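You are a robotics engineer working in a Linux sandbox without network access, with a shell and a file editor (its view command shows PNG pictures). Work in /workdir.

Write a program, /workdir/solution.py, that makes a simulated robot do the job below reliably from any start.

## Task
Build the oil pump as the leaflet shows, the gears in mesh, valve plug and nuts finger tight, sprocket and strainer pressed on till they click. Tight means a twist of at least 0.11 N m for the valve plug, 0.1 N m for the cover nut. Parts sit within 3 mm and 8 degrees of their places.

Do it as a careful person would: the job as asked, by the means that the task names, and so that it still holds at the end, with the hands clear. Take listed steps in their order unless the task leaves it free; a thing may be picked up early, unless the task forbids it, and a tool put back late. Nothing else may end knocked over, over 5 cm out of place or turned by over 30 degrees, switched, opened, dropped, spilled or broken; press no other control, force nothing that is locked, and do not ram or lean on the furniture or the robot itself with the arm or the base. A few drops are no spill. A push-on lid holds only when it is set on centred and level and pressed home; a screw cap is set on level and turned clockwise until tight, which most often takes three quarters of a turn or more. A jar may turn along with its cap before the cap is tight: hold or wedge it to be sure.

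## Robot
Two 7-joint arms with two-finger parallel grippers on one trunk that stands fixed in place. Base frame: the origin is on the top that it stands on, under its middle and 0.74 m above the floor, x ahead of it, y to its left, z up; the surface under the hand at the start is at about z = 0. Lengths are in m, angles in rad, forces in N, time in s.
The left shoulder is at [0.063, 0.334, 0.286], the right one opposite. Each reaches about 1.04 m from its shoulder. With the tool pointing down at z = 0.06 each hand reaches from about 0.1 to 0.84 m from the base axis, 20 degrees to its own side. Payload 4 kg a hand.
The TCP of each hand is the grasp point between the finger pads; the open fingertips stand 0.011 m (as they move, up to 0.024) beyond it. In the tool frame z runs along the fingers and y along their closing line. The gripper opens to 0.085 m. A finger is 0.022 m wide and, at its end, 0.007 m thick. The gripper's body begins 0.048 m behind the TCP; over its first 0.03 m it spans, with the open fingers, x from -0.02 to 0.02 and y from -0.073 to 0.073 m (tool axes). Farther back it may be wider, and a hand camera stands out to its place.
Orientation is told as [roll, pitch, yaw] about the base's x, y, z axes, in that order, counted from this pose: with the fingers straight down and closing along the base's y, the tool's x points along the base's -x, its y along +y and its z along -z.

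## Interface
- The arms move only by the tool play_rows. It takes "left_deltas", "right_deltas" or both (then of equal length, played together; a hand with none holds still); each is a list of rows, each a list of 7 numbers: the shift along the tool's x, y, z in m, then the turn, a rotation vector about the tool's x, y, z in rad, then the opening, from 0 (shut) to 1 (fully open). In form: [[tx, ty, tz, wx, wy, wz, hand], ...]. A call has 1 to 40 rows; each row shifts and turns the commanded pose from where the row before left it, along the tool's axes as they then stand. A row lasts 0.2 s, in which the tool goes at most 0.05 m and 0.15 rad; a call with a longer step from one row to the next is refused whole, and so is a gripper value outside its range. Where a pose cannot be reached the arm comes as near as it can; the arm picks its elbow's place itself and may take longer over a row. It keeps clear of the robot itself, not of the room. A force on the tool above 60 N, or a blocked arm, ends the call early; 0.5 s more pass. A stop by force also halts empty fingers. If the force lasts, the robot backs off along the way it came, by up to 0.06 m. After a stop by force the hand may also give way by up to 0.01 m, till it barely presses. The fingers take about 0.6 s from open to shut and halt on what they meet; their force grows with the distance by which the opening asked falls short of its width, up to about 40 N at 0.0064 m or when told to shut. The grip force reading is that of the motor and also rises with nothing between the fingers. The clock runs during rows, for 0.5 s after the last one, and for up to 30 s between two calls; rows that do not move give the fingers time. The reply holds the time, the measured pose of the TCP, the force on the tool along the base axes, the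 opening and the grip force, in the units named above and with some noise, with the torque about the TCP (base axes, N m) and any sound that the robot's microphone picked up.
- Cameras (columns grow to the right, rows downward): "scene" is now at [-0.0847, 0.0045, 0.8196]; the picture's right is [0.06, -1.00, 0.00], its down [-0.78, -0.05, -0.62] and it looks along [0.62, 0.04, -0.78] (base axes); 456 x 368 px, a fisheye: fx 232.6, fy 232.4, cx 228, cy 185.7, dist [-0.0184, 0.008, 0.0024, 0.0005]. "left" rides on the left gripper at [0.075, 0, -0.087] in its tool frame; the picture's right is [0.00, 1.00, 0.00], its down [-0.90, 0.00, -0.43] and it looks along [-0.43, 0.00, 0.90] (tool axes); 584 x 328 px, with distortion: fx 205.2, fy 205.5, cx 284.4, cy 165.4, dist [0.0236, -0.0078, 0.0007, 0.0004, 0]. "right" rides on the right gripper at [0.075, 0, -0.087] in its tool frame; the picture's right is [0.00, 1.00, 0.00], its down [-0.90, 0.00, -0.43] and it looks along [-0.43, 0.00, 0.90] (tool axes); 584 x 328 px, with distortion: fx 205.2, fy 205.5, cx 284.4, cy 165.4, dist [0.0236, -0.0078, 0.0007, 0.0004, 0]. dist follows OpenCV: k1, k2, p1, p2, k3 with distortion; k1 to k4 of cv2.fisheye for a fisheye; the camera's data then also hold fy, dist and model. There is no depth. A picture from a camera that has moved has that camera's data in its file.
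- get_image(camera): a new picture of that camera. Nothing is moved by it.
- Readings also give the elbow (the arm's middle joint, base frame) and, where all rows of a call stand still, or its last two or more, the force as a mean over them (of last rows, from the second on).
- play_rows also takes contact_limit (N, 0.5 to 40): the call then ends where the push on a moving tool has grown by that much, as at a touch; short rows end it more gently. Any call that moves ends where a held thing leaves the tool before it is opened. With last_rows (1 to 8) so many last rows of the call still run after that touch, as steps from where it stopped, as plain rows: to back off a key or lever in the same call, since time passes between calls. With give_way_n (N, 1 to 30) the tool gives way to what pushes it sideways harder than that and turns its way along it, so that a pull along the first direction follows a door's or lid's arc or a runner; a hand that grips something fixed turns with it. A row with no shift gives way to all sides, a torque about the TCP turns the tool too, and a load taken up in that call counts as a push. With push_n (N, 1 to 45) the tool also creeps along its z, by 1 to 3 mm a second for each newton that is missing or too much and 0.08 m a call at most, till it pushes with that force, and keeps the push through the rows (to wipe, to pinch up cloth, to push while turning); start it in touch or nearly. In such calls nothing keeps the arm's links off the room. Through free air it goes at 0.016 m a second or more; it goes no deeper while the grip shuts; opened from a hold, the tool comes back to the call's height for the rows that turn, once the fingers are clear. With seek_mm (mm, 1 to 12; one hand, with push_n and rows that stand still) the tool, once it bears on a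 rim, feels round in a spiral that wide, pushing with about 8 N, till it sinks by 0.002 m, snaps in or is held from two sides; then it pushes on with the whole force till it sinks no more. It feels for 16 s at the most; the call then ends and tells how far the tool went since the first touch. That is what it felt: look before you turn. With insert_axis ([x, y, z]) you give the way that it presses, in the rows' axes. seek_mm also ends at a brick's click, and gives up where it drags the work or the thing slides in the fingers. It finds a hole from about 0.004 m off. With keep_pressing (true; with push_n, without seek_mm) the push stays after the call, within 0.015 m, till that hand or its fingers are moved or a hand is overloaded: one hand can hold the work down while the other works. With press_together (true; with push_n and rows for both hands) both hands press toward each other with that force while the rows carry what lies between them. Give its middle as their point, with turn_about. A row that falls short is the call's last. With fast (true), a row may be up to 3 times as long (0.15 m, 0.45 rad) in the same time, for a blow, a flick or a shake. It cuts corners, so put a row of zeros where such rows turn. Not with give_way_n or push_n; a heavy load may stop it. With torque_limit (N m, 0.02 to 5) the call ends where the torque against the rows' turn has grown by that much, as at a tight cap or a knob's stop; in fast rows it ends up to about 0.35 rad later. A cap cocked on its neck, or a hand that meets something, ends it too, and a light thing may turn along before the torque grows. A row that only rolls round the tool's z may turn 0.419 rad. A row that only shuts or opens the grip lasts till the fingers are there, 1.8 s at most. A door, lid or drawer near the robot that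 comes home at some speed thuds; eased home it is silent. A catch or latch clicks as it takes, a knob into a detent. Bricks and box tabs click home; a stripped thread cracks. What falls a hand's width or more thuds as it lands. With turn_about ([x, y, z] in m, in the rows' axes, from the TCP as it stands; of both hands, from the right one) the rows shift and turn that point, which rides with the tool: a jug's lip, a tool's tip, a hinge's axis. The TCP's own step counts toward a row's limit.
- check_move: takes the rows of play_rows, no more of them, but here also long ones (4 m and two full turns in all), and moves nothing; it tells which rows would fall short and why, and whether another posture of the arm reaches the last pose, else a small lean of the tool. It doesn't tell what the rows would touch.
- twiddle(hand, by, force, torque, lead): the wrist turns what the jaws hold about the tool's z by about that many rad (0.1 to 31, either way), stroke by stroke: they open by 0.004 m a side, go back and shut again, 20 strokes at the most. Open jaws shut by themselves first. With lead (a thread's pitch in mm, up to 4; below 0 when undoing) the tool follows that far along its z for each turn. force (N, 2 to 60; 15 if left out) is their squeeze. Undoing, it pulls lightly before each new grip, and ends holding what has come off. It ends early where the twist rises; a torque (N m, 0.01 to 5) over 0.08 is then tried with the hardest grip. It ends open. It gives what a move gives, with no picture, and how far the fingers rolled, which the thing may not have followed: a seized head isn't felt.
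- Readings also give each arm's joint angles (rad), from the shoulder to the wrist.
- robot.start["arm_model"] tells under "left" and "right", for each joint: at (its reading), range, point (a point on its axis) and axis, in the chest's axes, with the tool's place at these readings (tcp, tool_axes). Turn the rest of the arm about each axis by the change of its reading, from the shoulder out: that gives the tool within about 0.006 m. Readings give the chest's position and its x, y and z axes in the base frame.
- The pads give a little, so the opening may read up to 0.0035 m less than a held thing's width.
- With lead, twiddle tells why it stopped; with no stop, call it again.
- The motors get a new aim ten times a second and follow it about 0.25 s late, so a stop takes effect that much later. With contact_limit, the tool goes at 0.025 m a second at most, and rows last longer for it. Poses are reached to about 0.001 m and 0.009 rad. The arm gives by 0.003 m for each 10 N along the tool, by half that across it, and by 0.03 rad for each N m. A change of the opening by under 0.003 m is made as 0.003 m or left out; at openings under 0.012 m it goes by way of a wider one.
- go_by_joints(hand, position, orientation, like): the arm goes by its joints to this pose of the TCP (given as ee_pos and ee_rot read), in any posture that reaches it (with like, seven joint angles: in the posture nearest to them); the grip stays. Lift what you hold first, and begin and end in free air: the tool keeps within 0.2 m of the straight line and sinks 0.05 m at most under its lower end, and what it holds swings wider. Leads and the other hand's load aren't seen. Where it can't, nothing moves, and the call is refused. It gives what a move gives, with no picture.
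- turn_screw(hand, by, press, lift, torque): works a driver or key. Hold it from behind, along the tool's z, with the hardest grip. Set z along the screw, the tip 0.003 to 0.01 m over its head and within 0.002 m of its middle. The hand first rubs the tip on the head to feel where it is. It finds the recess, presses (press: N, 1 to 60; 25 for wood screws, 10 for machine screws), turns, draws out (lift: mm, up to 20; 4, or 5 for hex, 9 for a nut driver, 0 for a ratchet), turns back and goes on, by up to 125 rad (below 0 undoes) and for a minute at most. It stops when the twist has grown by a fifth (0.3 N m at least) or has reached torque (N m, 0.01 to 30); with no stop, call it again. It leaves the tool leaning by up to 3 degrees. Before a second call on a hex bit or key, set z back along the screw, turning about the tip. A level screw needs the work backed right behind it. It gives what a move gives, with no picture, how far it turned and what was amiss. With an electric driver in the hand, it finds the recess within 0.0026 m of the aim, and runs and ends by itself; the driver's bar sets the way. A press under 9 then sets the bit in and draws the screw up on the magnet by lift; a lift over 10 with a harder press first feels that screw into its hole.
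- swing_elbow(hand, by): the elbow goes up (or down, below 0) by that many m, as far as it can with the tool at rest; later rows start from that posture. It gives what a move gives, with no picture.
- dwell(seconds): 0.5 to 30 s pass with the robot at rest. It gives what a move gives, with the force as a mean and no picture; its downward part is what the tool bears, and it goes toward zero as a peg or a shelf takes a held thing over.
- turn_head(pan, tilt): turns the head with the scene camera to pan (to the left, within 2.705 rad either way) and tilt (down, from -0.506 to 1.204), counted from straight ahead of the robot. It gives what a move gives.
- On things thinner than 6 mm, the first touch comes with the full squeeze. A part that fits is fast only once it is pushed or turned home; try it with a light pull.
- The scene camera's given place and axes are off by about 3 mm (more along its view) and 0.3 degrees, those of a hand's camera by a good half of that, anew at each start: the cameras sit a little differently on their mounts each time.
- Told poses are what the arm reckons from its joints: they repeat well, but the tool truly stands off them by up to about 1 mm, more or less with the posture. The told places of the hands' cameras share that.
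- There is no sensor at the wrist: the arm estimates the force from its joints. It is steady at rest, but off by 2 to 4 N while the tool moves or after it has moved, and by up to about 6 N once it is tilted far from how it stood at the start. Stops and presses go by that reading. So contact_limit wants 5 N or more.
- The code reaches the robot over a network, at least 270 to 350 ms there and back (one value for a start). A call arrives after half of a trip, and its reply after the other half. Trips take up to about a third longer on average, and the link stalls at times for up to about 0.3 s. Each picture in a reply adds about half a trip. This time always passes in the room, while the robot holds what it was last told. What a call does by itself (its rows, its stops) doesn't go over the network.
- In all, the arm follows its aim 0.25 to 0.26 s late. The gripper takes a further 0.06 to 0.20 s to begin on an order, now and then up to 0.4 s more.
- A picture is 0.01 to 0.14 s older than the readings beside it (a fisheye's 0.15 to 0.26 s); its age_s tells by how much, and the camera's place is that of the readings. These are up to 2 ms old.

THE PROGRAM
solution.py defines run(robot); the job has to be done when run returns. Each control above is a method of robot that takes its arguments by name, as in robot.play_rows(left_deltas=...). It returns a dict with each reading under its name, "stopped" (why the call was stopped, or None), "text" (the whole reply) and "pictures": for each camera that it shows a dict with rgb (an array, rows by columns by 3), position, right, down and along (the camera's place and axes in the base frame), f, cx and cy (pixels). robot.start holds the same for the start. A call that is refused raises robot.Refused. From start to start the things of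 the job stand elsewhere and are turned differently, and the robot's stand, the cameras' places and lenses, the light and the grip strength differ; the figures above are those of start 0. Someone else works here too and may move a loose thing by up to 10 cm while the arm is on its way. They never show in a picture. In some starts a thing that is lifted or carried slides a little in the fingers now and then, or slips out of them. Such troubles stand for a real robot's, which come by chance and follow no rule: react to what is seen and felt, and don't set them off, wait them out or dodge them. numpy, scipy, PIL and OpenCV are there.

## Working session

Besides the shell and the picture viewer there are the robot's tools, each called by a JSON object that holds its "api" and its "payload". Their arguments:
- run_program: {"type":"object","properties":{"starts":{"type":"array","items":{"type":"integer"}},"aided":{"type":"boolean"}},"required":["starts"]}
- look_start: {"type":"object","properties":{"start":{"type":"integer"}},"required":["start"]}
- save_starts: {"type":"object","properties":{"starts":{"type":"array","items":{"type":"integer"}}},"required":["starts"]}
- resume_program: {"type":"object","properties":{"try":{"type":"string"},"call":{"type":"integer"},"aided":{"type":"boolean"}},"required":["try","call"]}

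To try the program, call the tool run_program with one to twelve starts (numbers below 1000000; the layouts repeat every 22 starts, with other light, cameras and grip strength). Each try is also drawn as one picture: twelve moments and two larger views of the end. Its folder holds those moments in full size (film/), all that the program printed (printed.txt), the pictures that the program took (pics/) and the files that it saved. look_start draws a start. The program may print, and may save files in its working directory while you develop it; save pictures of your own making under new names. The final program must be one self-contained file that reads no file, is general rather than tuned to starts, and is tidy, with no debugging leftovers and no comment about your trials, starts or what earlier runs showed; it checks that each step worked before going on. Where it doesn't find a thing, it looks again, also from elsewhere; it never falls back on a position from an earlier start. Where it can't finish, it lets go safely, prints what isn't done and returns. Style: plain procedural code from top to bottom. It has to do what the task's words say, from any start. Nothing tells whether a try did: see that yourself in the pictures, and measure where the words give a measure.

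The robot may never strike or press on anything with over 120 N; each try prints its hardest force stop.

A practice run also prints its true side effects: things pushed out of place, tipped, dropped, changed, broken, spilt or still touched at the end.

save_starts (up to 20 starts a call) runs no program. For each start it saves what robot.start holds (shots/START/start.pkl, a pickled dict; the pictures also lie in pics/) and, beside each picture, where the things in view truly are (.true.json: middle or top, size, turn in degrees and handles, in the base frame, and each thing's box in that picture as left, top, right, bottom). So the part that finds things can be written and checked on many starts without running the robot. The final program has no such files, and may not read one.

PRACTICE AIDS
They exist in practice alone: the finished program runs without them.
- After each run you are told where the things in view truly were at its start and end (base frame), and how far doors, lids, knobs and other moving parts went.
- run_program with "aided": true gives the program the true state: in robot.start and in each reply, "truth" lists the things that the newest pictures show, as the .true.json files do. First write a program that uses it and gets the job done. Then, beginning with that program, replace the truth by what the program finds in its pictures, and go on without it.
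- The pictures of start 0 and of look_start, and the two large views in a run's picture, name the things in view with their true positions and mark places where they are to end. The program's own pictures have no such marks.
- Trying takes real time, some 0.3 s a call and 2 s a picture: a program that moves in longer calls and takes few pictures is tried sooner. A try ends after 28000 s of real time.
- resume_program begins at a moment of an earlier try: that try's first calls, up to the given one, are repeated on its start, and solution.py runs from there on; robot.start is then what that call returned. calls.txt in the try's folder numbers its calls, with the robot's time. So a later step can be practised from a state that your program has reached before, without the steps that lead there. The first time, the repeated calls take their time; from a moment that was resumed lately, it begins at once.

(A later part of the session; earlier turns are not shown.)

```bash
cd /workdir; cat dev/wrap.py dev/lib.py dev/mk.py dev/ed.py dev/sum.py; cat src/10_shapes.py; ls runs | tail -20
```

```text
# ================================================================ DEV WRAPPER
import os, pickle, time, traceback, re, base64, zlib
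np.set_printoptions(precision=4, suppress=True, linewidth=200)
os.makedirs('ov', exist_ok=True); os.makedirs('pk', exist_ok=True)
_log = open('log.txt', 'w', buffering=1)
_D = dict(calls=0, pics=0, depth=0, truth={}, t0=time.process_time())
_print = print
def log(*a): _print('%4d %6.1f ' % (_D['calls'], bot['reply']['clock']) + ' ' * _D['depth'], *a, file=_log)
def print(*a): log('PRINT', *a)
def pz(T):
    if T is None: return 'None'
    return '(%.1f %.1f %.1f t%.1f y%.1f)' % (*(T[:3, 3] * 1e3), np.degrees(tilt_of(T)), np.degrees(np.arctan2(T[1, 0] - T[0, 1], T[0, 0] + T[1, 1])) if T[2,2]>-0.5 else np.degrees(np.arctan2(T[1, 1], T[0, 1])) - 90)
def tz(t):
    if t['pose'] is None: return t['kind'] + ' None'
    return '%s%s s%.2f' % (t['kind'], pz(t['pose']), t.get('score', 0))
class _Robot:
    def __init__(s, r): s.r = r; s.Refused = r.Refused; s.start = r.start
    def __getattr__(s, name):
        def call(**k):
            try: rep = getattr(s.r, name)(**k)
            except s.r.Refused as e:
                _D['calls'] += 1; log('REFUSED', name, str(e)[:300]); raise
            _D['calls'] += 1
            if name == 'get_image':
                _D['pics'] += 1; h = k['camera']; p = rep['pictures'][h]
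                d = dict(p, hand=h, truth=rep.get('truth'), read={a: b for a, b in bot['reply'].items() if a not in ('pictures', 'truth')})
                d['rgb'] = cv2.imencode('.png', d['rgb'])[1]
                pickle.dump(d, open('pk/%04d.pkl' % _D['calls'], 'wb')); log('  . picture', h)
                for t in rep.get('truth') or []: _D['truth'][t['name']] = t
                _D['seen'] = rep.get('truth') or []
                return rep
            h = k.get('hand') or ('left' if 'left_deltas' in k else 'right')
            rows = k.get(h + '_deltas'); o = {a: (np.round(b, 3).tolist() if not isinstance(b, str) else b) for a, b in k.items() if 'deltas' not in a and a not in ('hand', 'like', 'orientation', 'position')}
            extra = [l for l in re.split(r'\n', rep['text']) if re.search('heard|leant|rolled|sank|slid|slip|left the|short|touch|went|felt', l)]
            bot_reply = bot['reply']; bot['reply'] = rep
            log('  .', name[:6], h[0], '' if rows is None else '%dr %s' % (len(rows), np.round(np.sum(rows, 0)[:3] * 1e3, 1)), o or '', pz(tool_of(h)), 'gap %.1f F %s' % (rep[h + '_finger_gap'] * 1e3, np.round(rep[h + '_wrist_force'], 1)),
                ('STOP ' + re.sub(r'stopped in row|\(\w+ hand\)|; the commanded pose.*|on the tool changed by as much as was asked', '', rep['stopped'])) if rep['stopped'] else '', ' | '.join(extra)[:400])
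            _D.setdefault('track', []).append((name, h, {a: b for a, b in k.items()}, tool_of(h), rep['stopped']))
            bot['reply'] = bot_reply
            return rep
        return call
def _snap(name, views, ths, at, w=60, px=300):
    ths = [t for t in ths if t['pose'] is not None]
    if views: sheet([im for v in views for im in (overlay(v, [], at, w, px=px, label='%d %s' % (_D['calls'], name)), overlay(v, ths, at, w, px=px))], 2 * len(views), 'ov/%04d_%s.jpg' % (_D['calls'], name.replace(' ', '_')))
def _fmt(x):
    if isinstance(x, dict) and 'kind' in x and 'pose' in x: return tz(x)
    if isinstance(x, dict) and 'grip' in x: return 'plan[%s c%.2f w%.1f gap%.1f %s]' % (x['hand'], x['cost'], x['width'] * 1e3, x['gap'] * 1e3, pz(x['grip']))
    if isinstance(x, np.ndarray): return pz(x) if x.shape == (4, 4) else str(x) if x.size < 7 else '<%d>' % len(x)
    if isinstance(x, (float, np.floating)): return '%.4f' % x
    if isinstance(x, (list, tuple)): return '<%d>' % len(x) if len(x) > 3 or (x and isinstance(x[0], dict) and 'rgb' in x[0]) else '(' + ', '.join(map(_fmt, x)) + ')'
    if isinstance(x, dict): return '{}'
    return str(x)
def _trace(name, before=None, after=None, enter=True):
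    if name not in globals(): return
    f = globals()[name]
    def g(*a, **k):
        if enter: log('>', name, *map(_fmt, a))
        b = before(*a, **k) if before else None
        _D['depth'] += 1; t = time.process_time()
        try: r = f(*a, **k)
        finally: _D['depth'] -= 1
        log('<', name, *([] if enter else map(_fmt, a)), '=', _fmt(r), '[%.1fs]' % (time.process_time() - t))
        if after: after(r, b, *a, **k)
        return r
    globals()[name] = g
def _true(t):
    c = [(np.linalg.norm(np.array(x['centre']) - middle_of(t)), x) for x in _D.get('seen', []) if NAMES.get(x['name'], x['name']) == t['kind']]
    x = min(c, key=lambda o: o[0])[1] if c else None
    return ' true-est %s tilt %s/%.0f' % (np.round((np.array(x['centre']) - middle_of(t)) * 1e3, 1), x.get('tilt', 0), np.degrees(tilt_of(t['pose']))) if c else ''
def _after_inspect(r, b, place, *a, **k):
    near = [t for t in others_than() if t['kind'] not in ('column', 'leaflet') and np.linalg.norm(middle_of(t)[:2] - place[:2]) < 0.05 + model_of(t['kind'])['size'] / 2]
    for t in near: log('    near', tz(t), _true(t))
    log('    missing', [t['kind'] for t in things if t['pose'] is None])
    _snap('inspect', r, near, place, 70)
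def _after_survey(*a, **k):
    for t in things: log('    found', tz(t))
    log('    mount', bot['mount'], bench); _dump(0)
def _after_grip(r, b, thing, view, *a, **k):
    _D.setdefault('grips', []).append((_D['calls'], view['hand'], b, dict(thing)))
    log('    in_hand', pz(b['in_hand']), '->', pz(thing['in_hand']), 'shown', pz(thing['shown']), np.round(bot.pop('slide', ()), 4), _true(dict(thing, pose=view['tool'] @ thing['in_hand'])))
    _snap('grip ' + thing['kind'], [view], [dict(thing, pose=view['tool'] @ thing['shown'])], (view['tool'] @ thing['in_hand'])[:3, 3], 110 if thing['kind'] in ('cover', 'gasket') else 60, 400)
def _keep(r, *a, **k): _D['views'] = r
def _after_height(r, b, thing, seat, *a, **k):
    log('    ', tz(thing), _true(thing) if thing['pose'] is not None else ''); _snap('home ' + thing['kind'], _D['views'], [thing], spot(seat, model_of(thing['kind'])['height'] * UP))
def _dump(done):
    pickle.dump(dict(done=done, calls=_D['calls'], things=things, bench=bench, bot={a: b for a, b in bot.items() if a not in ('robot', 'reply')}), open('state_%d.pkl' % done, 'wb'))
def _after_fit(*a, **k): _dump(sum(t['fixed'] for t in things if t['kind'] in HOLDS))
for _n in ('grasp', 'set_down', 'move_aside', 'fetch', 'aim', 'feel_in', 'insert', 'screw_tight', 'press_home', 'press_on', 'hunt', 'let_go', 'sweep', 'screw_on', 'drag'): _trace(_n)
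for _n in ('plan_direct', 'plan_drag', 'plan_shift', 'load_on', 'shows_in_valve'): _trace(_n, enter=False)
_trace('survey', after=_after_survey); _trace('inspect', after=_after_inspect); _trace('look', after=_keep, enter=False)
for _n in ('note_grip', 'has_slid'): _trace(_n, before=lambda t, *a, **k: dict(t), after=_after_grip, enter=False)
_trace('height_in_pump', after=_after_height); _trace('fit_part', after=_after_fit)
_run = run
def run(robot):
    global survey
    try:
        if RESUME:
            S = pickle.loads(zlib.decompress(base64.b64decode(RESUME))); _D['calls'] = S['calls']
            def survey():
                things[:] = S['things']; bench.update(S['bench']); bot.update(S['bot'])
            globals()['mat_corners'], real = (lambda s: (S['bench']['low'], S['bench']['high'])), mat_corners
            robot.start.setdefault('pictures', {}).setdefault('scene', None)
        skip = [S['done'] if RESUME else 0]; fit = fit_part
        def fit_some(*a):
            if skip[0]: skip[0] -= 1; return
            if UPTO and sum(t['fixed'] for t in things if t['kind'] in HOLDS) >= UPTO: raise Stuck('upto')
            return fit(*a)
        globals()['fit_part'] = fit_some
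        _run(_Robot(robot))
    except Exception:
        log('CRASH', traceback.format_exc()); _print('CRASH', traceback.format_exc()[-300:])
    _dump(99); pickle.dump((_D.get('track'), _D.get('grips')), open('track.pkl', 'wb'))
    text = open('log.txt').read()
    _print('clock %.0f cpu %.0f calls %d placed %d setbacks %d' % (bot['reply']['clock'], time.process_time() - _D['t0'], _D['calls'], text.count('is in place'), text.count('Trying again')), *re.findall('Stopped.*', text))
import glob,pickle,sys,time,json
sys.path.insert(0,'/workdir/dev')
for _f in sorted(glob.glob('/workdir/src/*.py')): exec(compile(open(_f).read(),_f,'exec'))
np.set_printoptions(precision=4,suppress=True,linewidth=180)
exec(open('/workdir/dev/draw.py').read())
RUNS=sorted(glob.glob('/workdir/runs/011_*'))+['/workdir/runs/010_start15']
bot['mount']={h:np.zeros(6) for h in HANDS}
def tool_from(r,h): return shift(r[h+'_ee_pos'])@turned(Rotation.from_euler('xyz',r[h+'_ee_rot']).as_rotvec())@DOWNWARD
bot['bias']={h:[np.zeros(3)] for h in HANDS}
CAMS,PUMPS=pickle.load(open('/workdir/dev/cams.pkl','rb'))
def dataset(run):
    P=pickle.load(open(run+'/pics.pkl','rb')); bot['mount']={h:CAMS[run,h].copy() for h in HANDS}; V=[]
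    for p in P:
        if p['hand']=='scene': continue
        v=prepare(p,p['hand'],p['read'][p['hand']+'_finger_gap']); v['tag']=p['tag']; V.append(v)
    R,t=PUMPS[RUNS.index(run)]; T=shift(t); T[:3,:3]=R
    return V,truths(P),T,P
def load_state(run,n=0):
    S=pickle.load(open('%s/state_%d.pkl'%(run,n),'rb')); things[:]=S['things']; bench.update(S['bench']); bot.update(S['bot']); return S
def load_view(run,n):
    p=pickle.load(open('%s/pk/%04d.pkl'%(run,n),'rb')); p['rgb']=cv2.imdecode(p['rgb'],1); h=p['hand']
    v=prepare(p,h,p['read'][h+'_finger_gap']); v['truth']=p['truth']; v['read']=p['read']; return v
def pics_of(run): return sorted(int(f[-8:-4]) for f in glob.glob(run+'/pk/*.pkl'))
def pz(T): return '(%.1f %.1f %.1f t%.1f y%.1f)' % (*(T[:3, 3] * 1e3), np.degrees(tilt_of(T)), np.degrees(np.arctan2(T[1, 0] - T[0, 1], T[0, 0] + T[1, 1])) if T[2,2]>-0.5 else np.degrees(np.arctan2(T[1, 1], T[0, 1])) - 90)
# python3 dev/mk.py [final] [resume=runs/x/state_3.pkl] [upto=N] [extra=file]
import sys,glob,base64,zlib,pickle
a=dict((x.split('=')+[''])[:2] for x in sys.argv[1:])
s=''.join(open(f).read() for f in sorted(glob.glob('/workdir/src/*.py')))
if 'final' not in a:
    r=base64.b64encode(zlib.compress(open(a['resume'],'rb').read())).decode() if 'resume' in a else ''
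    if r: print('resume call',pickle.load(open(a['resume'],'rb'))['calls'])
    s+='\nRESUME=%r\nUPTO=%s\n'%(r,a.get('upto',0))+open('/workdir/dev/draw.py').read()+open('/workdir/dev/wrap.py').read()
    if 'extra' in a: s+=open(a['extra']).read()
open('/workdir/solution.py','w').write(s); compile(s,'solution.py','exec')
def sub(f,a,b,n=1):
    import glob
    f=glob.glob('/workdir/src/%s*'%f)[0] if f[0].isdigit() else f; s=open(f).read()
    assert s.count(a)>=1 and (n==0 or s.count(a)==n),(f,a,s.count(a)); open(f,'w').write(s.replace(a,b))
def cut(f,a,b,new):
    import glob
    f=glob.glob('/workdir/src/%s*'%f)[0] if f[0].isdigit() else f; s=open(f).read()
    i=s.index(a); j=s.index(b,i+1) if b else len(s); open(f,'w').write(s[:i]+new+s[j:])
# short summary of runs
import sys,re,glob
for d in sorted(sum([glob.glob('/workdir/runs/%s*'%(a if '_' in a else a+'_')) if '_' not in a else ['/workdir/runs/'+a] for a in sys.argv[1:]],[])):
    out=[];cur=[]
    for l in open(d+'/log.txt'):
        m=re.match(r' *(\d+) +(\S+) +(.*)',l)
        if not m: out.append(l.rstrip()); continue
        n,t,s=m.groups()
        if s.startswith('> feel_in'): cur.append('feel')
        if s.startswith('> set_down'): cur.append('down')
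        if s.startswith(('> hunt','> press_on','> screw_on','> drag')): cur.append(s.split()[1]+'@'+n)
        if 'leant' in s or 'REFUSED' in s or 'CRASH' in s: cur.append('!!%s %s'%(n,s[-150:]))
        if 'heard' in s: cur.append(re.search(r'heard: *(\w+)',s)[1])
        if s.startswith('in_hand'):
            m=re.search(r'true-est \[(.*)\] tilt (\S+)/(\S+)',s)
            if m and (max(abs(float(x)) for x in m[1].split())>2.2 or abs(float(m[2])-float(m[3]))>4): cur.append('SLID@%s[%s]t%s/%s'%(n,re.sub(' +',' ',m[1]),m[2],m[3]))
        if s.startswith('< height_in'): h=s.split()[3]; cur.append('h%.1f'%(float(h)*1e3) if h!='None' else 'hNone')
        if s.startswith('< has_slid') and '= True' in s: cur.append('slid@'+n)
        if s.startswith('< shows_in'): cur.append('v'+s.split()[-2][:4])
        if s.startswith('PRINT Trying'): cur.append('{%s@%s}'%(s[20:-1],n))
        if s.startswith('PRINT The'): out.append('%s:%s'%(s.split()[2][:4],','.join(cur))); cur=[]
        elif s.startswith('PRINT St'): out.append(','.join(cur)+' '+s[6:70]); cur=[]
    print(d.split('/')[-1],t+'s',' | '.join(out+cur))


# ---------------------------------------------------------------- shapes of the things (mm)

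def circle(diameter, x=0.0, y=0.0, corners=48):
    a = np.arange(corners) * 2 * np.pi / corners
    return np.stack([x + diameter / 2 * np.cos(a), y + diameter / 2 * np.sin(a)], 1)


def hexagon(across_flats, x=0.0, y=0.0):
    return circle(across_flats / np.cos(np.pi / 6), x, y, 6)


def slab(length, width, corner=0.1, x=0.0, y=0.0):
    a = np.linspace(0, np.pi / 2, 7 if corner > 1 else 2)
    arcs = []
    for k, (sx, sy) in enumerate(((1, 1), (-1, 1), (-1, -1), (1, -1))):
        arcs.append(np.stack([x + sx * (length / 2 - corner) + corner * np.cos(a + k * np.pi / 2),
                              y + sy * (width / 2 - corner) + corner * np.sin(a + k * np.pi / 2)], 1))
    return np.concatenate(arcs)


def toothed(teeth, flank):
    """Outline of a wheel; flank lists (radius, half thickness) from a tooth's root to its tip."""
    r, half = np.array(flank, float).T
    r, a = np.r_[r, r[::-1]], np.r_[-np.arcsin(half / r), np.arcsin(half / r)[::-1]]
    a = (a + np.arange(teeth)[:, None] * 2 * np.pi / teeth).ravel()
    return np.tile(r, teeth)[:, None] * np.stack([np.cos(a), np.sin(a)], 1)


def solid(outline, low, high, colour, foot=1.0):
    """An outline drawn up from low to high, scaled by foot at its low end; colour None cuts a hole."""
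    return dict(outline=outline, low=low, high=high, colour=colour, foot=foot)


# How surely each material shows as each colour label.
LOOKS = {None: {}, 'steel': dict(grey=1, black=0.7), 'mirror': dict(grey=1, black=1, dim=0.6), 'black': dict(black=1, grey=0.6, dim=0.3),
         'plate': dict(plate=1), 'blue': dict(blue=1, plate=0.2), 'wood': dict(wood=1), 'brass': dict(brass=1), 'red': dict(red=1),
         'paper': dict(grey=1, black=1, plate=1, blue=1, wood=1, brass=1, red=1, dim=1)}
STUDS = [(sx * 38.0, sy * 29.0) for sx in (-1, 1) for sy in (-1, 1)]
AXLE = 15.5
INLET, VALVE = -92.0, 82.0
GEAR = toothed(9, [(11.2, 2.3), (14.2, 2.45), (16.5, 1.7), (18.4, 0.6)])
SHAPES = {
    'pump': (1, [solid(slab(250, 124, 8, -4), 0, 10, 'plate'), solid(slab(91, 73, 7), 10, 48, 'steel'),
                 solid(slab(97.5, 79.5, 9), 48, 52.5, 'steel'), solid(slab(160, 20, 0.1, -5), 10, 31, 'steel'),
                 solid(circle(30, INLET), 10, 41, 'steel'), solid(circle(28, VALVE), 10, 67, 'steel')]
             + [solid(circle(7.6, *s), 52.5, 70.5, 'steel') for s in STUDS]
             + [solid(hexagon(10, sx * 111 - 4, sy * 48), 10, 16, 'steel') for sx in (-1, 1) for sy in (-1, 1)]
             + [solid(circle(39.6, s * AXLE), 28.5, 52.5, None) for s in (-1, 1)]
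             + [solid(circle(12.2, s * AXLE), 14, 28.5, None) for s in (-1, 1)]
             + [solid(circle(16.4, INLET), 20, 41, None), solid(circle(15, VALVE), 14, 67, None)]),
    'spindle': (48, [solid(circle(11.8), 0.5, 44.3, 'mirror')]),
    'idler gear': (9, [solid(GEAR, 0, 24, 'mirror'), solid(circle(12.6), 0, 24, None)]),
    'drive gear': (9, [solid(circle(11.8), 0, 11.5, 'mirror'), solid(GEAR, 11.5, 35.5, 'mirror'), solid(circle(11.8), 35.5, 73.5, 'mirror')]),
    'piston': (48, [solid(circle(13.8), 1, 19.5, 'brass'), solid(circle(6.5), 19.5, 24, 'brass')]),
    'spring': (48, [solid(circle(12.4), 0.5, 23.5, 'blue'), solid(circle(8.6), 0.5, 23.5, None)]),
    'plug': (6, [solid(circle(13.8), 0.5, 8.5, 'brass'), solid(circle(22.5), 8.5, 10, 'brass'), solid(hexagon(18.5), 10, 21.3, 'brass')]),
    'gasket': (2, [solid(slab(98, 80, 9), 0, 2, 'red')] + [solid(circle(8.6, *s), 0, 2, None) for s in STUDS]
               + [solid(circle(40.4, s * AXLE), 0, 2, None) for s in (-1, 1)]),
    'cover': (1, [solid(slab(97.5, 79.5, 9), 0, 9.5, 'steel'), solid(circle(26, -AXLE), 9.5, 21.5, 'steel'),
                  solid(circle(18, AXLE), 9.5, 13.5, 'steel'), solid(circle(12.7, -AXLE), 0, 21.5, None)]
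              + [solid(circle(9.5, *s), 0, 9.5, None) for s in STUDS]),
    'nut': (6, [solid(circle(16.6), 0, 2.5, 'brass'), solid(hexagon(12.9), 2.5, 10, 'brass'), solid(circle(8.5), 0, 10, None)]),
    'sprocket': (16, [solid(toothed(16, [(20.5, 3.2), (24.8, 0.5)]), 2.5, 7, 'black'), solid(circle(23.8), 0, 19, 'black')]),
    'strainer': (48, [solid(circle(15.8), 0, 11.3, 'black'), solid(circle(21), 11.3, 13, 'black'), solid(circle(17.4), 13, 37, 'black'),
                      solid(circle(47.8), 37, 47.5, 'black', 0.38), solid(circle(47.8), 47.5, 57.8, 'black')]),
    'gear block': (1, [solid(slab(210, 64, 3), 0, 16, 'wood')] + [solid(circle(d, x), 2, 16, None) for d, x in ((13.5, -84), (13.5, 12), (18.5, 79))]),
    'valve block': (1, [solid(slab(210, 76, 3), 0, 12, 'wood'), solid(circle(5.5, 37, -14), 12, 24, 'wood')]
                    + [solid(circle(d, x, -14), 4, 12, None) for d, x in ((19.5, -10), (15.5, 85))]),
    'column': (48, [solid(circle(102), 0, 330, 'paper')]),
    'leaflet': (2, [solid(slab(297, 420), 0, 2, 'paper')]),
    'rest': (2, [solid(slab(66, 92), 0, 5.5, 'wood')] + [solid(slab(10, 92, 0.1, s * 26), 5.5, 16.3, 'wood') for s in (-1, 1)]),
}
011_start9
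012_start0
013_start5
014_start5
015_start5
016_start5
017_start0
017_start5
018_start0
018_start5
018_start7
019_start1
019_start3
019_start4
019_start5
020_start1
021_start1
021_start15
021_start2
021_start6
```

```bash
cd /workdir; python3 dev/sum.py 021 | cut -c1-1500; grep -n "in_hand" runs/021_start6/log.txt | tail -8 | cut -c1-220; ls runs/021_start6/ov | tail -20
```

```text
021_start1 2137.3s spin:h1.2 | idle:h-0.1 | driv:h-0.1 | pist:down,{the fingers didn't close on the piston as planned@181},{the piston isn't where it was@191},down,slid@212,v0.71,h0.0 | spri:slid@271,v0.68,h0.0 | plug:h0.3 | gask:h-0.5 | cove:h-0.8 | nut:h0.2 | nut:h0.5 | nut:down,slid@508,SLID@508[-0.9 -0.3 -1.7]t0/8,{the nut has slid in the fingers@508},down,SLID@510[-0.7 0.3 -1.5]t0/8,h0.2 | nut:down,slid@579,SLID@579[-0.6 0.4 0.3]t0/5,h0.2 | spro:snap,h1.4 | stra:!!683 REFUSED go_by_joints it found no way there; nothing moved,slid@687,feel,snap,h1.2
021_start15 2325.5s spin:h-1.6 | idle:h-0.1 | driv:h0.4 | pist:v0.79,h0.0 | v0.08,hNone,{the spring didn't stay in its place@198},hunt@198,!!322 REFUSED go_by_joints it found no way there; nothing moved,{the left arm was stopped on its way@323},hunt@323,!!441 REFUSED go_by_joints it found no way there; nothing moved,{the left arm was stopped on its way@442},hunt@442,!!558 REFUSED go_by_joints it found no way there; nothing moved,{the left arm was stopped on its way@559},hunt@559,!!675 REFUSED go_by_joints it found no way there; nothing moved,{the left arm was stopped on its way@676},hunt@676,!!793 REFUSED go_by_joints it found no way there; nothing moved,{the left arm was stopped on its way@794},hunt@794,!!909 REFUSED go_by_joints it found no way there; nothing moved,{the left arm was stopped on its way@910},hunt@910,!!1026 REFUSED go_by_joints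 it found no way there; nothing moved,{the left arm was stopped on its way@1027},hunt@1027,!!1144 REFUSED go_by_joints it found no way there; nothing moved,{the left arm was stopped on its way@1145},hunt@1145,!!1263 REFUSED go_by_joints it found no way there; nothing moved,{the left arm was stopped on its way@1264} Stopped: it went wrong too often. Not done: spring, plug, gasket
021_start2 1014.7s spin:h-1.2 | idle:h0.6 | driv:h0.1 | pist:{the fingers didn't close on the piston as planned@157},{the piston isn't where it was@167},v0.76,h0.0 | spri:slid@220,SLID@220[-0.9 -1.9 7.3]t0/25,v0.88,h0.0 | down,feel,feel,hNone,{the plug didn't stay in its place@301},down,down,down,down,down,down,SLID@474[ 0.7 1.4 -0.5]t100/94,down,SLID@477[ 0.7 1.1 -0.7]t100/95,SLID@499[ 0.2 0.4 -1.1]t100/94,down,SLID@502[ 1. 0.5 -0.9]t100/94 Stopped: the plug can't be brought into a grip that reaches the 
021_start6 1427.2s spin:h-0.4 | idle:h0.6 | driv:h0.9 | pist:v0.58,h0.0 | spri:v0.29,h0.0 | plug:h1.0 | gask:h0.6 | cove:h-0.6 | nut:h0.3 | down,slid@390,{the nut has slid in the fingers@390},down,slid@420,{the nut has slid in the fingers@420},down,slid@450,{the nut has slid in the fingers@450},down,slid@480,{the nut has slid in the fingers@480},down,slid@510,{the nut has slid in the fingers@510},down,slid@540,{the nut has slid in the fingers@540},down,slid@570,{the nut has slid in the fingers@570},down,slid@600,{the nut has slid in the fingers@600},down,slid@630,{the nut has slid in the fingers@630},down,slid@660,{the nut has slid in the fingers@660} Stopped: it went wrong too often. Not done: nut, nut, nut, sproc | down
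1154: 600 1315.3         in_hand (-0.6 0.0 27.8 t179.8 y-180.0) -> (-1.2 0.0 28.6 t176.1 y-180.0) shown (-1.4 0.1 28.3 t176.1 y-180.0) [0.2283 0.3956 0.0008 0.0642]  true-est [ 0.2 -0.1  0.6] tilt 0/3
1160: 602 1316.8       in_hand (-1.2 0.0 28.6 t176.1 y-180.0) -> (-1.2 0.0 28.6 t176.1 y-180.0) shown (-1.4 0.1 28.3 t176.1 y-180.0) [0.4402 0.4509 0.     0.0137]  true-est [-0.2 -0.2  1.2] tilt 0/3
1201: 625 1354.8         in_hand (0.0 0.0 27.7 t179.9 y-180.0) -> (-0.2 0.0 27.5 t179.9 y-180.0) shown (-0.6 0.1 27.2 t179.9 y-180.0) []  true-est [0.3 0.7 0.1] tilt 0/0
1212: 630 1362.2         in_hand (-0.2 0.0 27.5 t179.9 y-180.0) -> (-0.7 0.0 28.2 t175.9 y-180.0) shown (-1.1 0.1 28.0 t175.9 y-180.0) [0.2064 0.3701 0.0008 0.0691]  true-est [-0.1 -0.2  1.1] tilt 0/4
1218: 632 1363.7       in_hand (-0.7 0.0 28.2 t175.9 y-180.0) -> (-0.7 0.0 28.2 t175.9 y-180.0) shown (-1.1 0.1 28.0 t175.9 y-180.0) [0.4485 0.4609 0.0001 0.0073]  true-est [ 0.1 -0.4  0.4] tilt 0/4
1259: 655 1401.6         in_hand (0.3 -0.0 28.0 t179.9 y-180.0) -> (0.0 0.1 27.7 t179.9 y-180.0) shown (-0.4 0.2 27.5 t179.9 y-180.0) []  true-est [-0.8  0.4  0. ] tilt 0/0
1270: 660 1409.0         in_hand (0.0 0.1 27.7 t179.9 y-180.0) -> (-0.5 0.1 28.5 t176.0 y-180.0) shown (-0.9 0.2 28.2 t176.0 y-180.0) [0.202  0.3649 0.0007 0.0684]  true-est [0.1 0.1 0.5] tilt 0/4
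1277: 662 1410.5       in_hand (-0.5 0.1 28.5 t176.0 y-180.0) -> (-0.5 0.1 28.5 t176.0 y-180.0) shown (-0.9 0.2 28.2 t176.0 y-180.0) [0.4273 0.439  0.     0.0068]  true-est [0.3 0.1 1.1] tilt 0/4
0526_inspect.jpg
0535_grip_nut.jpg
0540_grip_nut.jpg
0542_grip_nut.jpg
0556_inspect.jpg
0565_grip_nut.jpg
0570_grip_nut.jpg
0572_grip_nut.jpg
0586_inspect.jpg
0595_grip_nut.jpg
0600_grip_nut.jpg
0602_grip_nut.jpg
0616_inspect.jpg
0625_grip_nut.jpg
0630_grip_nut.jpg
0632_grip_nut.jpg
0646_inspect.jpg
0655_grip_nut.jpg
0660_grip_nut.jpg
0662_grip_nut.jpg
```

```bash
cd /workdir; awk '$1>=195 && $1<=305' runs/021_start2/log.txt | cut -c1-230 | grep -v "picture" | head -150
```

```text
 195  431.9      . play_r r 2r [ 0.  0. -0.]  (194.3 51.9 93.2 t156.9 y-205.6) gap 20.8 F [-0.5 -0.5 -0.5]  
 196  433.1      . play_r r 2r [-15.6   0.  -36.8]  (194.0 51.3 133.0 t157.0 y-205.7) gap 20.8 F [0.5 1.1 0. ]  
 196  433.1   < let_go = None [0.0s]
 196  433.1   > height_in_pump piston(186.7 55.4 57.9 t0.3 y0.1) s0.77 (187.0 55.4 14.5 t0.0 y0.1) right
 197  436.3        . go_by_ r   (148.6 -9.5 126.3 t179.8 y-119.9) gap 20.8 F [ 1.1  1.4 -1.3]  
 198  437.3        . play_r r 1r [0.  0.  5.2]  (149.2 -10.2 121.2 t179.9 y-120.0) gap 20.8 F [-0.9  1.6 -0.9]  
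 199  439.1        . play_r r 2r [0. 0. 0.]  (148.9 -9.9 121.4 t179.8 y-120.0) gap 85.3 F [-1.1  1.5 -0.9]  
 200  439.1     < look [0.1865 0.0554 0.0665] right 0.0550 ([-0.075 -0.   ]) (0) = <1> [0.1s]
 200  439.1    < shows_in_valve piston(187.0 55.4 14.5 t0.0 y0.1) s0.77 right = 0.7667 [0.1s]
 200  439.1   < height_in_pump = 0 [0.1s]
 200  439.1        piston(187.0 55.4 14.5 t0.0 y0.1) s0.77  true-est [ 0.   0.6 -1. ] tilt 0/0
 200  439.1  < fit_part = None [10.0s]
 200  439.1  PRINT The piston is in place.
 200  439.1  > fit_part spring (82.0000, 0, 33.5000) 0.0335 0.0290 0.0235
 200  439.1   > fetch spring <24>
 200  439.1    < plan_direct spring(176.8 19.5 8.7 t0.0 y12.5) s0.51 <24> = plan[right c0.76 w12.6 gap26.6 (0.0 0.0 36.9 t180.0 y-118.5)] [0.1s]
 200  439.1    > inspect [0.1768 0.0195 0.0207] right
 201  441.5        . play_r r 4r [29.1 84.5  5.8]  (236.8 -26.6 115.4 t179.8 y-120.0) gap 85.3 F [-0.6  0.8 -0.2]  
 203  444.0        . play_r r 6r [-54.5 -45.    0. ]  (176.5 -65.7 115.9 t179.7 y-90.2) gap 85.3 F [ 1.4  3.1 -2.3]  
 205  448.7        . go_by_ r   (223.1 79.9 116.1 t179.7 y-30.0) gap 85.3 F [ 0.8  0.6 -1. ]  
 206  448.7     < look [0.1768 0.0195 0.0207] right 0.0950 = <3> [0.3s]
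 206  448.7    < inspect = <3> [0.8s]
 206  448.7        near pump(186.6 137.4 -0.5 t0.0 y-90.1) s0.41 
 206  448.7        near valve block(161.9 -128.1 -0.5 t0.0 y89.9) s0.62  true-est [0.1 1.1 0.5] tilt 0/0
 206  448.7        near piston(187.0 55.4 14.5 t0.0 y0.1) s0.77  true-est [ 0.   0.6 -1. ] tilt 0/0
 206  448.7        near spring(177.6 19.6 8.7 t0.0 y-13.6) s0.52  true-est [-0.6  0.4  1.3] tilt 0/0
 206  448.7        missing []
 206  448.7    < load_on spring(177.6 19.6 8.7 t0.0 y-13.6) s0.52 = None [0.0s]
 206  448.7    < plan_direct spring(177.6 19.6 8.7 t0.0 y-13.6) s0.52 <24> = plan[right c0.93 w12.6 gap26.6 (0.0 -0.0 36.9 t180.0 y-90.0)] [0.3s]
 206  448.7    > grasp spring(177.6 19.6 8.7 t0.0 y-13.6) s0.52 plan[right c0.93 w12.6 gap26.6 (0.0 -0.0 36.9 t180.0 y-90.0)] <3>
 207  452.1       . play_r r 2r [-0.  0.  0.]  (223.0 79.7 116.0 t179.8 y-30.0) gap 26.7 F [ 0.8  0.5 -0.9]  
 208  453.1       . play_r r 1r [ -0.    0.  -10.6]  (222.8 79.1 126.3 t179.8 y-30.0) gap 26.7 F [ 0.7  0.5 -1.7]  
 209  457.9       . go_by_ r   (177.8 19.5 126.4 t179.9 y-103.8) gap 26.7 F [-2.4  1.9 -1. ]  
 210  460.2       . play_r r 2r [-0.   0.  35.8] {'contact_limit': 10} (177.6 19.6 89.9 t179.9 y-103.8) gap 26.7 F [ 1.3  2.4 -0.6]  
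 212  461.9       . play_r r 1r [ 0. -0. 15.]  (177.7 18.9 75.6 t179.9 y-103.8) gap 26.7 F [-1.   0.8  0.5]  
 213  463.9       . play_r r 2r [-0. -0. 30.] {'contact_limit': 7} (177.9 19.8 45.5 t179.9 y-103.8) gap 26.7 F [ 0.   1.3 -1.4]  
 214  465.6       . play_r r 2r [0. 0. 0.]  (177.9 19.8 45.7 t179.9 y-103.8) gap 12.4 F [ 0.   1.2 -1.2]  
 215  465.6     < note_grip spring(177.6 19.6 8.7 t0.0 y-13.6) s0.52 {} = 0.3580 [0.0s]
 215  465.6         in_hand (-0.3 -0.0 37.0 t179.9 y-90.0) -> (-0.4 0.2 37.0 t179.9 y-90.0) shown (-0.4 0.6 37.0 t179.9 y-90.0) []  true-est [0.3 0.2 1.6] tilt 0/0
 216  467.8       . play_r r 4r [ -0.   0. -40.]  (177.6 19.1 86.0 t179.9 y-103.8) gap 12.4 F [-0.9  1.1 -2.4]  
 216  467.8    < grasp = None [0.4s]
 216  467.8   < fetch = right [1.7s]
 216  467.8   > insert right <24> 0.0335 0.0290 0.0235
 216  467.8    > aim right <24> 0.0335 0.0235
 217  469.4       . play_r r 3r [  0.    0.  -52.7]  (177.4 19.2 138.4 t179.8 y-103.8) gap 12.4 F [ 1.9  1.5 -0.6]  
 218  470.8       . go_by_ r   (186.0 56.1 137.8 t179.9 y-105.1) gap 12.4 F [-0.9  1.9 -1.9]  
 219  472.5       . play_r r 1r [-0.  -0.  22.7] {'contact_limit': 10} (186.6 56.0 115.1 t179.9 y-105.1) gap 12.4 F [-1.   1.6 -1.3]  
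 220  472.5     < has_slid spring(177.6 19.6 8.7 t0.0 y-13.6) s0.52 {} = True [0.0s]
 220  472.5         in_hand (-0.4 0.2 37.0 t179.9 y-90.0) -> (6.9 0.2 41.6 t155.2 y-90.0) shown (6.8 0.6 41.6 t155.2 y-90.0) [0.1052 0.2436 0.006  0.4347]  true-est [-0.9 -1.9  7.3] tilt 0/25
 220  472.5    < aim = (186.8 55.5 33.0 t0.0 y-15.1) [0.3s]
 221  474.9      . play_r r 5r [11.1  0.3 -0.6]  (189.4 65.9 113.4 t155.2 y-105.0) gap 12.4 F [-1.4  1.7 -2.4]  
 222  476.4      . play_r r 1r [ 7.1 -0.  15.4] {'contact_limit': 7} (189.5 66.3 97.5 t155.4 y-105.0) gap 12.4 F [-0.1  3.  -2. ]  
 222  476.4   < insert = (186.8 55.5 33.0 t0.0 y-15.1) [0.3s]
 222  476.4   > let_go right spring(188.2 62.7 73.8 t24.8 y-15.1) s0.52
 223  477.8      . play_r r 2r [ 0. -0.  0.]  (189.4 66.1 97.6 t155.4 y-105.0) gap 19.5 F [-0.7  2.6 -2.3]  
 224  479.0      . play_r r 2r [-16.8  -0.  -36.3]  (189.7 66.0 137.5 t155.5 y-105.0) gap 19.5 F [-0.3  1.4 -1.4]  
 224  479.0   < let_go = None [0.0s]
 224  479.0   > height_in_pump spring(186.8 55.6 56.8 t0.2 y-15.0) s0.52 (186.8 55.5 33.0 t0.0 y-15.1) right
 225  482.2        . go_by_ r   (186.9 -20.4 127.0 t179.8 y-90.3) gap 19.5 F [-1.9  1.6 -0.4]  
 226  483.2        . play_r r 1r [0.  0.  5.2]  (186.8 -19.3 121.5 t179.8 y-90.3) gap 19.5 F [-1.8  0.7  0.8]  
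 227  485.0        . play_r r 2r [0. 0. 0.]  (186.7 -19.4 121.6 t179.8 y-89.8) gap 85.3 F [-2.   0.9  1.3]  
 228  485.0     < look [0.1865 0.0554 0.0665] right 0.0550 ([-0.075 -0.   ]) (0) = <1> [0.1s]
 228  485.0    < shows_in_valve spring(186.8 55.5 33.0 t0.0 y-15.1) s0.52 right = 0.8825 [0.1s]
 228  485.0   < height_in_pump = 0 [0.1s]
 228  485.0        spring(186.8 55.5 33.0 t0.0 y-15.1) s0.52  true-est [ 3.2  5.5 26. ] tilt 63/0
 228  485.0  < fit_part = None [2.1s]
 228  485.0  PRINT The spring is in place.
 228  485.0  > fit_part plug (82.0000, 0, 58.5000) 0.0085 0.0068 0.0010
 228  485.0   > fetch plug <24>
 228  485.0    < plan_direct plug(69.3 34.6 -0.7 t0.0 y16.1) s0.58 <24> = None [0.0s]
 228  485.0    > inspect [0.0693 0.0346 0.0102] None
 229  487.1        . play_r r 3r [ 44.2 -42.2  16.4]  (144.0 24.1 104.6 t179.8 y-89.8) gap 85.3 F [ 0.5 -0.6 -0.2]  
 231  489.2        . play_r r 3r [ -0.    0.  -65.7]  (144.1 24.3 171.3 t179.8 y-89.8) gap 85.3 F [ 0.2  1.1 -0.8]  
 232  492.8        . go_by_ r   (105.8 -40.5 174.2 t151.3 y-179.9) gap 85.3 F [ 0.5 -0.2 -0.9]  
 233  494.2        . play_r r 3r [34.5  0.  63.1]  (105.9 -40.4 102.7 t151.2 y-180.0) gap 85.3 F [ 0.1 -0.1 -1. ]  
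 235  496.8        . play_r r 6r [  -0. -150.   -0.]  (105.7 109.7 103.0 t151.3 y-179.9) gap 85.3 F [ 0.4  1.8 -0.4]  
 236  496.8     < look [0.0693 0.0346 0.0102] None 0.0950 = <3> [0.4s]
 236  496.8    < inspect = <3> [0.8s]
 236  496.8        near pump(186.6 137.4 -0.5 t0.0 y-90.1) s0.41 
 236  496.8        near plug(70.4 34.8 -0.7 t0.0 y14.4) s0.62  true-est [-0.4  1.2  0.8] tilt 0/0
 236  496.8        missing []
 236  496.8    < load_on plug(70.4 34.8 -0.7 t0.0 y14.4) s0.62 = None [0.0s]
 236  496.8    < plan_direct plug(70.4 34.8 -0.7 t0.0 y14.4) s0.62 <24> = None [0.0s]
 236  496.8    > move_aside plug(70.4 34.8 -0.7 t0.0 y14.4) s0.62 <3>
 236  496.8     < load_on plug(70.4 34.8 -0.7 t0.0 y14.4) s0.62 = None [0.0s]
 236  496.8     < plan_shift plug(70.4 34.8 -0.7 t0.0 y14.4) s0.62 = plan[right c4.90 w22.5 gap27.0 (4.4 -2.5 31.0 t151.4 y-210.0)] [1.5s]
 236  496.8     > grasp plug(70.4 34.8 -0.7 t0.0 y14.4) s0.62 plan[right c4.90 w22.5 gap27.0 (4.4 -2.5 31.0 t151.4 y-210.0)] <3>
 237  501.1        . play_r r 2r [-0.  0.  0.]  (105.9 109.2 103.1 t151.3 y-180.0) gap 26.7 F [ 0.1  1.4 -1.2]  
 238  502.9        . play_r r 4r [-40.1   0.  -73.5]  (106.1 109.1 187.4 t151.4 y-180.0) gap 26.7 F [ 2.1  1.2 -1.6]  
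 239  504.9        . go_by_ r   (96.4 27.2 186.6 t151.4 y-195.6) gap 26.7 F [ 1.1  0.4 -1. ]  
 240  510.4        . play_r r 5r [ 56.   -0.  102.6] {'contact_limit': 10} (95.9 27.2 70.0 t151.3 y-195.5) gap 26.7 F [ 1.7 -0.2 -0.5]  
 242  512.1        . play_r r 1r [-0.1 -0.1 15. ]  (88.7 30.1 56.4 t151.4 y-195.5) gap 26.7 F [ 1.2  0.3 -1.9]  
 243  514.1        . play_r r 2r [-0.  0. 30.] {'contact_limit': 7} (75.1 33.2 30.2 t151.4 y-195.6) gap 26.7 F [-0.1  0.4 -1.1]  
 244  515.6        . play_r r 2r [-0.  0. -0.]  (75.3 33.3 30.5 t151.4 y-195.6) gap 22.9 F [ 0.   0.9 -1.4]  
 245  515.6      < note_grip plug(70.3 34.9 -0.7 t0.0 y14.4) s0.62 {} = 0.3302 [0.0s]
 245  515.6          in_hand (10.4 0.0 29.9 t151.4 y-206.9) -> (10.2 0.1 29.8 t151.4 y-206.9) shown (9.8 0.4 29.6 t151.4 y-206.9) []  true-est [-0.2  0.4  0.7] tilt 0/0
 246  517.7        . play_r r 4r [-19.2   0.  -35.1]  (75.2 33.3 70.5 t151.4 y-195.5) gap 22.9 F [ 2.1  2.3 -1.3]  
 246  517.7     < grasp = None [0.6s]
 246  517.7     > set_down right
 247  519.2        . play_r r 3r [-28.7   0.  -52.5]  (75.3 33.6 131.0 t151.4 y-195.6) gap 22.9 F [-0.6  1.  -1.6]  
 248  519.2      < has_slid plug(70.3 34.9 -0.7 t0.0 y14.4) s0.62 {} = False [0.0s]
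 248  519.2          in_hand (10.2 0.1 29.8 t151.4 y-206.9) -> (10.2 0.1 29.8 t151.4 y-206.9) shown (9.8 0.4 29.6 t151.4 y-206.9) [0.3575 0.3675 0.0004 0.1209]  true-est [-0.2  0.2  0.7] tilt 0/0
 249  524.7        . go_by_ r   (314.9 19.9 132.4 t151.7 y-90.0) gap 22.9 F [-2.2  1.1 -2.1]  
 250  529.2        . play_r r 4r [43.1  0.  79. ] {'contact_limit': 10} (315.2 20.1 42.4 t151.7 y-90.0) gap 22.9 F [-1.2  2.5 -1.5]  
 251  530.5        . play_r r 1r [ 6.  0. 11.] {'contact_limit': 5} (315.0 20.3 30.8 t151.6 y-90.1) gap 22.9 F [-1.5  1.5  1.9]  
 251  530.5      > let_go right plug(70.3 34.9 -0.7 t0.0 y14.4) s0.62
 252  532.0         . play_r r 2r [0. 0. 0.]  (314.9 20.1 29.6 t151.6 y-90.1) gap 29.5 F [-0.2  2.6 -1.7]  
 253  533.2         . play_r r 2r [-19.1   0.  -35.1]  (314.6 20.4 70.3 t151.4 y-90.0) gap 29.5 F [-1.3  1.8 -0.4]  
 253  533.2      < let_go = None [0.0s]
 253  533.2     < set_down = None [0.4s]
 253  533.2    < move_aside = None [2.4s]
 253  533.2    < plan_direct plug(315.2 15.0 -0.7 t0.0 y119.9) s0.62 <24> = plan[right c0.60 w18.5 gap32.5 (0.0 -0.0 36.3 t180.0 y-240.0)] [0.0s]
 253  533.2    > inspect [0.3152 0.015  0.0102] right
 254  534.9        . play_r r 3r [-28.    0.  -51.4]  (314.7 20.3 128.6 t151.4 y-90.1) gap 29.5 F [-0.1  3.  -2. ]  
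 255  538.0        . go_by_ r   (315.4 -69.9 126.1 t179.8 y-90.0) gap 29.5 F [ 0.5  2.4 -1.8]  
 256  539.0        . play_r r 1r [ 0.  0. 21.]  (314.7 -69.9 105.3 t179.6 y-89.9) gap 29.5 F [-1.   1.7 -2.4]  
 257  540.8        . play_r r 2r [0. 0. 0.]  (315.2 -70.2 105.1 t179.7 y-89.9) gap 85.3 F [-0.3  1.6 -2.5]  
 259  543.2        . play_r r 5r [ 75. -75.  -0.]  (239.6 4.6 105.4 t179.8 y-89.9) gap 85.3 F [0.8 1.5 0.1]  
 261  544.8        . play_r r 1r [-0.   0.  -7.7]  (240.1 5.2 112.9 t179.8 y-89.9) gap 85.3 F [ 2.7  2.9 -0.1]  
 262  547.9        . go_by_ r   (344.1 -54.8 112.5 t179.8 y-149.9) gap 85.3 F [-1.6  1.7 -0.7]  
 263  548.9        . play_r r 1r [ 0.  -0.   7.7]  (344.1 -54.4 104.9 t179.8 y-149.8) gap 85.3 F [-0.7  3.3 -1.2]  
 264  548.9     < look [0.3152 0.015  0.0102] right 0.0950 = <3> [0.5s]
 264  548.9    < inspect = <3> [1.2s]
 264  548.9        near pump(186.6 137.4 -0.5 t0.0 y-90.1) s0.41 
 264  548.9        near plug(314.6 14.4 -0.7 t0.0 y59.4) s0.64  true-est [0.4 0.6 0.8] tilt 0/0
 264  548.9        missing []
 264  548.9    < load_on plug(314.6 14.4 -0.7 t0.0 y59.4) s0.64 = None [0.0s]
 264  548.9    < plan_direct plug(314.6 14.4 -0.7 t0.0 y59.4) s0.64 <24> = plan[right c0.54 w18.5 gap32.5 (-0.0 0.0 36.3 t180.0 y-180.0)] [0.0s]
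 264  548.9    > grasp plug(314.6 14.4 -0.7 t0.0 y59.4) s0.64 plan[right c0.54 w18.5 gap32.5 (-0.0 0.0 36.3 t180.0 y-180.0)] <3>
 265  552.0       . play_r r 2r [ 0.  0. -0.]  (344.1 -54.7 105.0 t179.8 y-149.8) gap 32.9 F [ 0.3  3.5 -0.8]  
 266  553.1       . play_r r 1r [  0.    0.  -20.6]  (344.5 -55.1 125.5 t179.8 y-149.8) gap 32.9 F [-0.3  1.4 -0.7]  
 267  555.0       . go_by_ r   (314.3 14.7 125.6 t179.7 y-120.4) gap 32.9 F [0.7 0.4 0. ]  
 268  557.7       . play_r r 2r [ 0.   0.  45.3] {'contact_limit': 10} (314.0 14.0 80.4 t179.7 y-120.6) gap 32.9 F [ 0.3  3.3 -1.5]  
 270  559.4       . play_r r 1r [ 0.1 -0.1 15. ]  (314.2 14.2 65.3 t179.7 y-120.6) gap 32.9 F [-1.2  1.5 -0.8]  
 271  561.4       . play_r r 2r [ 0.  0. 30.] {'contact_limit': 7} (314.5 14.6 35.7 t179.7 y-120.6) gap 32.9 F [ 0.4  1.  -1. ]  
 272  563.1       . play_r r 2r [-0.  0.  0.]  (314.6 14.7 35.7 t179.7 y-120.6) gap 18.9 F [ 0.3  1.  -0.9]  
 273  563.1     < note_grip plug(314.6 14.6 -0.7 t0.0 y59.6) s0.64 {} = 0.5124 [0.0s]
 273  563.1         in_hand (0.1 -0.0 36.5 t179.7 y-180.0) -> (0.2 0.2 36.5 t179.7 y-180.0) shown (0.3 0.3 36.6 t179.7 y-180.0) []  true-est [0.7 0.2 1. ] tilt 0/0
 274  565.2       . play_r r 4r [ -0.   0. -40.]  (314.9 14.1 75.2 t179.7 y-120.6) gap 18.9 F [-0.6  2.3 -1.4]  
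 274  565.2    < grasp = None [0.4s]
 274  565.2   < fetch = right [5.0s]
 274  565.2   > insert right <24> 0.0085 0.0068 0.0010
 274  565.2    > aim right <24> 0.0085 0.0010
 275  566.9       . play_r r 3r [ -0.    0.  -62.3]  (314.4 14.4 137.8 t180.0 y-120.6) gap 18.9 F [-0.7  2.6 -0.3]  
 276  568.6       . go_by_ r   (186.6 55.7 137.5 t179.6 y-104.9) gap 18.9 F [ 1.3  1.2 -1.9]  
 277  570.4       . play_r r 1r [ 0.1 -0.  22.7] {'contact_limit': 10} (186.2 54.8 115.6 t179.6 y-104.9) gap 18.9 F [-0.9  2.4 -1.5]  
 278  570.4     < has_slid plug(314.6 14.6 -0.7 t0.0 y59.6) s0.64 {} = False [0.0s]
 278  570.4         in_hand (0.2 0.2 36.5 t179.7 y-180.0) -> (0.2 0.2 36.5 t179.7 y-180.0) shown (0.3 0.3 36.6 t179.7 y-180.0) [0.331  0.335  0.     0.0228]  true-est [-0.1  0.9  0.2] tilt 1/0
 278  570.4    < aim = (186.9 55.5 58.0 t0.0 y74.9) [0.3s]
 279  572.0      . play_r r 1r [0.2 0.3 5. ]  (186.4 55.3 112.9 t179.7 y-104.9) gap 18.9 F [-1.6 -0.3  4.6]  
```

```bash
cd /workdir; cat dev/mont.py dev/draw.py; python3 dev/mont.py 2 runs/021_start2/ov/0215_grip_spring.jpg runs/021_start2/ov/0220_grip_spring.jpg runs/021_start6/ov/0655_grip_nut.jpg runs/021_start6/ov/0660_grip_nut.jpg runs/021_start15/ov/01*home_{piston,spring}.jpg runs/021_start2/ov/02*home_{piston,spring}.jpg
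```

```text
import sys,cv2,numpy as np
n=int(sys.argv[1]); ims=[cv2.imread(f) for f in sys.argv[2:]]
rows=[ims[i:i+n] for i in range(0,len(ims),n)]
W=max(sum(i.shape[1] for i in r) for r in rows); out=np.zeros((sum(max(i.shape[0] for i in r) for r in rows),W,3),np.uint8); y=0
for r in rows:
    x=0
    for i in r: out[y:y+i.shape[0],x:x+i.shape[1]]=i; x+=i.shape[1]
    y+=max(i.shape[0] for i in r)
cv2.imwrite('/workdir/dev/v.png',out)
NAMES={'idler spindle':'spindle','relief piston':'piston','relief spring':'spring','valve plug':'plug','red gasket':'gasket','pump cover':'cover','cover nut':'nut','drive sprocket':'sprocket','pickup strainer':'strainer','cover rest':'rest','gasket rest':'rest'}
def truths(P):
    out={}
    for p in P:
        for t in p['truth'] or []: out[t['name'],tuple(t['centre'])]=dict(t,kind=NAMES.get(t['name'],t['name']))
    return [t for t in out.values() if t['kind'] in SHAPES]
def overlay(view,ths,at=None,w=60,k=2,px=None,label=None):
    im=(255*(view["rgb"]/255.)**0.65).astype(np.uint8)
    if at is None: x0=y0=0
    else:
        c=project(view,np.array(at))[0].clip(-999,999); x0,y0=int(c[0])-w,int(c[1])-w
        im=cv2.warpAffine(im,np.float32([[1,0,-x0],[0,1,-y0]]),(2*w,2*w))
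    if px: k=px/im.shape[1]
    im=cv2.resize(im,None,fx=k,fy=k,interpolation=cv2.INTER_CUBIC)
    for t in ths:
        m=model_of(t['kind']); e=visible_edges(m,spot(inverse(t['pose']),view['eye']),1000 if t['kind']=='pump' else 200)
        uv=(project(view,carry(t['pose'],e[:,:3]))[0]-[x0,y0]+0.5)*k-0.5
        for u,v in uv:
            if abs(u)<5000 and abs(v)<5000: cv2.circle(im,(int(u*16),int(v*16)),10,(0,255,255) if t['kind']=='pump' else (255,0,255),-1,cv2.LINE_AA,4)
    if label: cv2.putText(im,label,(4,14),0,0.45,(255,255,0),1,cv2.LINE_AA)
    return im
def sheet(ims,n,name='/workdir/dev/v.png'):
    H=max(i.shape[0] for i in ims);W=max(i.shape[1] for i in ims)
    out=np.zeros(((len(ims)+n-1)//n*H,n*W,3),np.uint8)
    for i,im in enumerate(ims): out[i//n*H:i//n*H+im.shape[0],i%n*W:i%n*W+im.shape[1]]=im
    cv2.imwrite(name,out[...,::-1])
```

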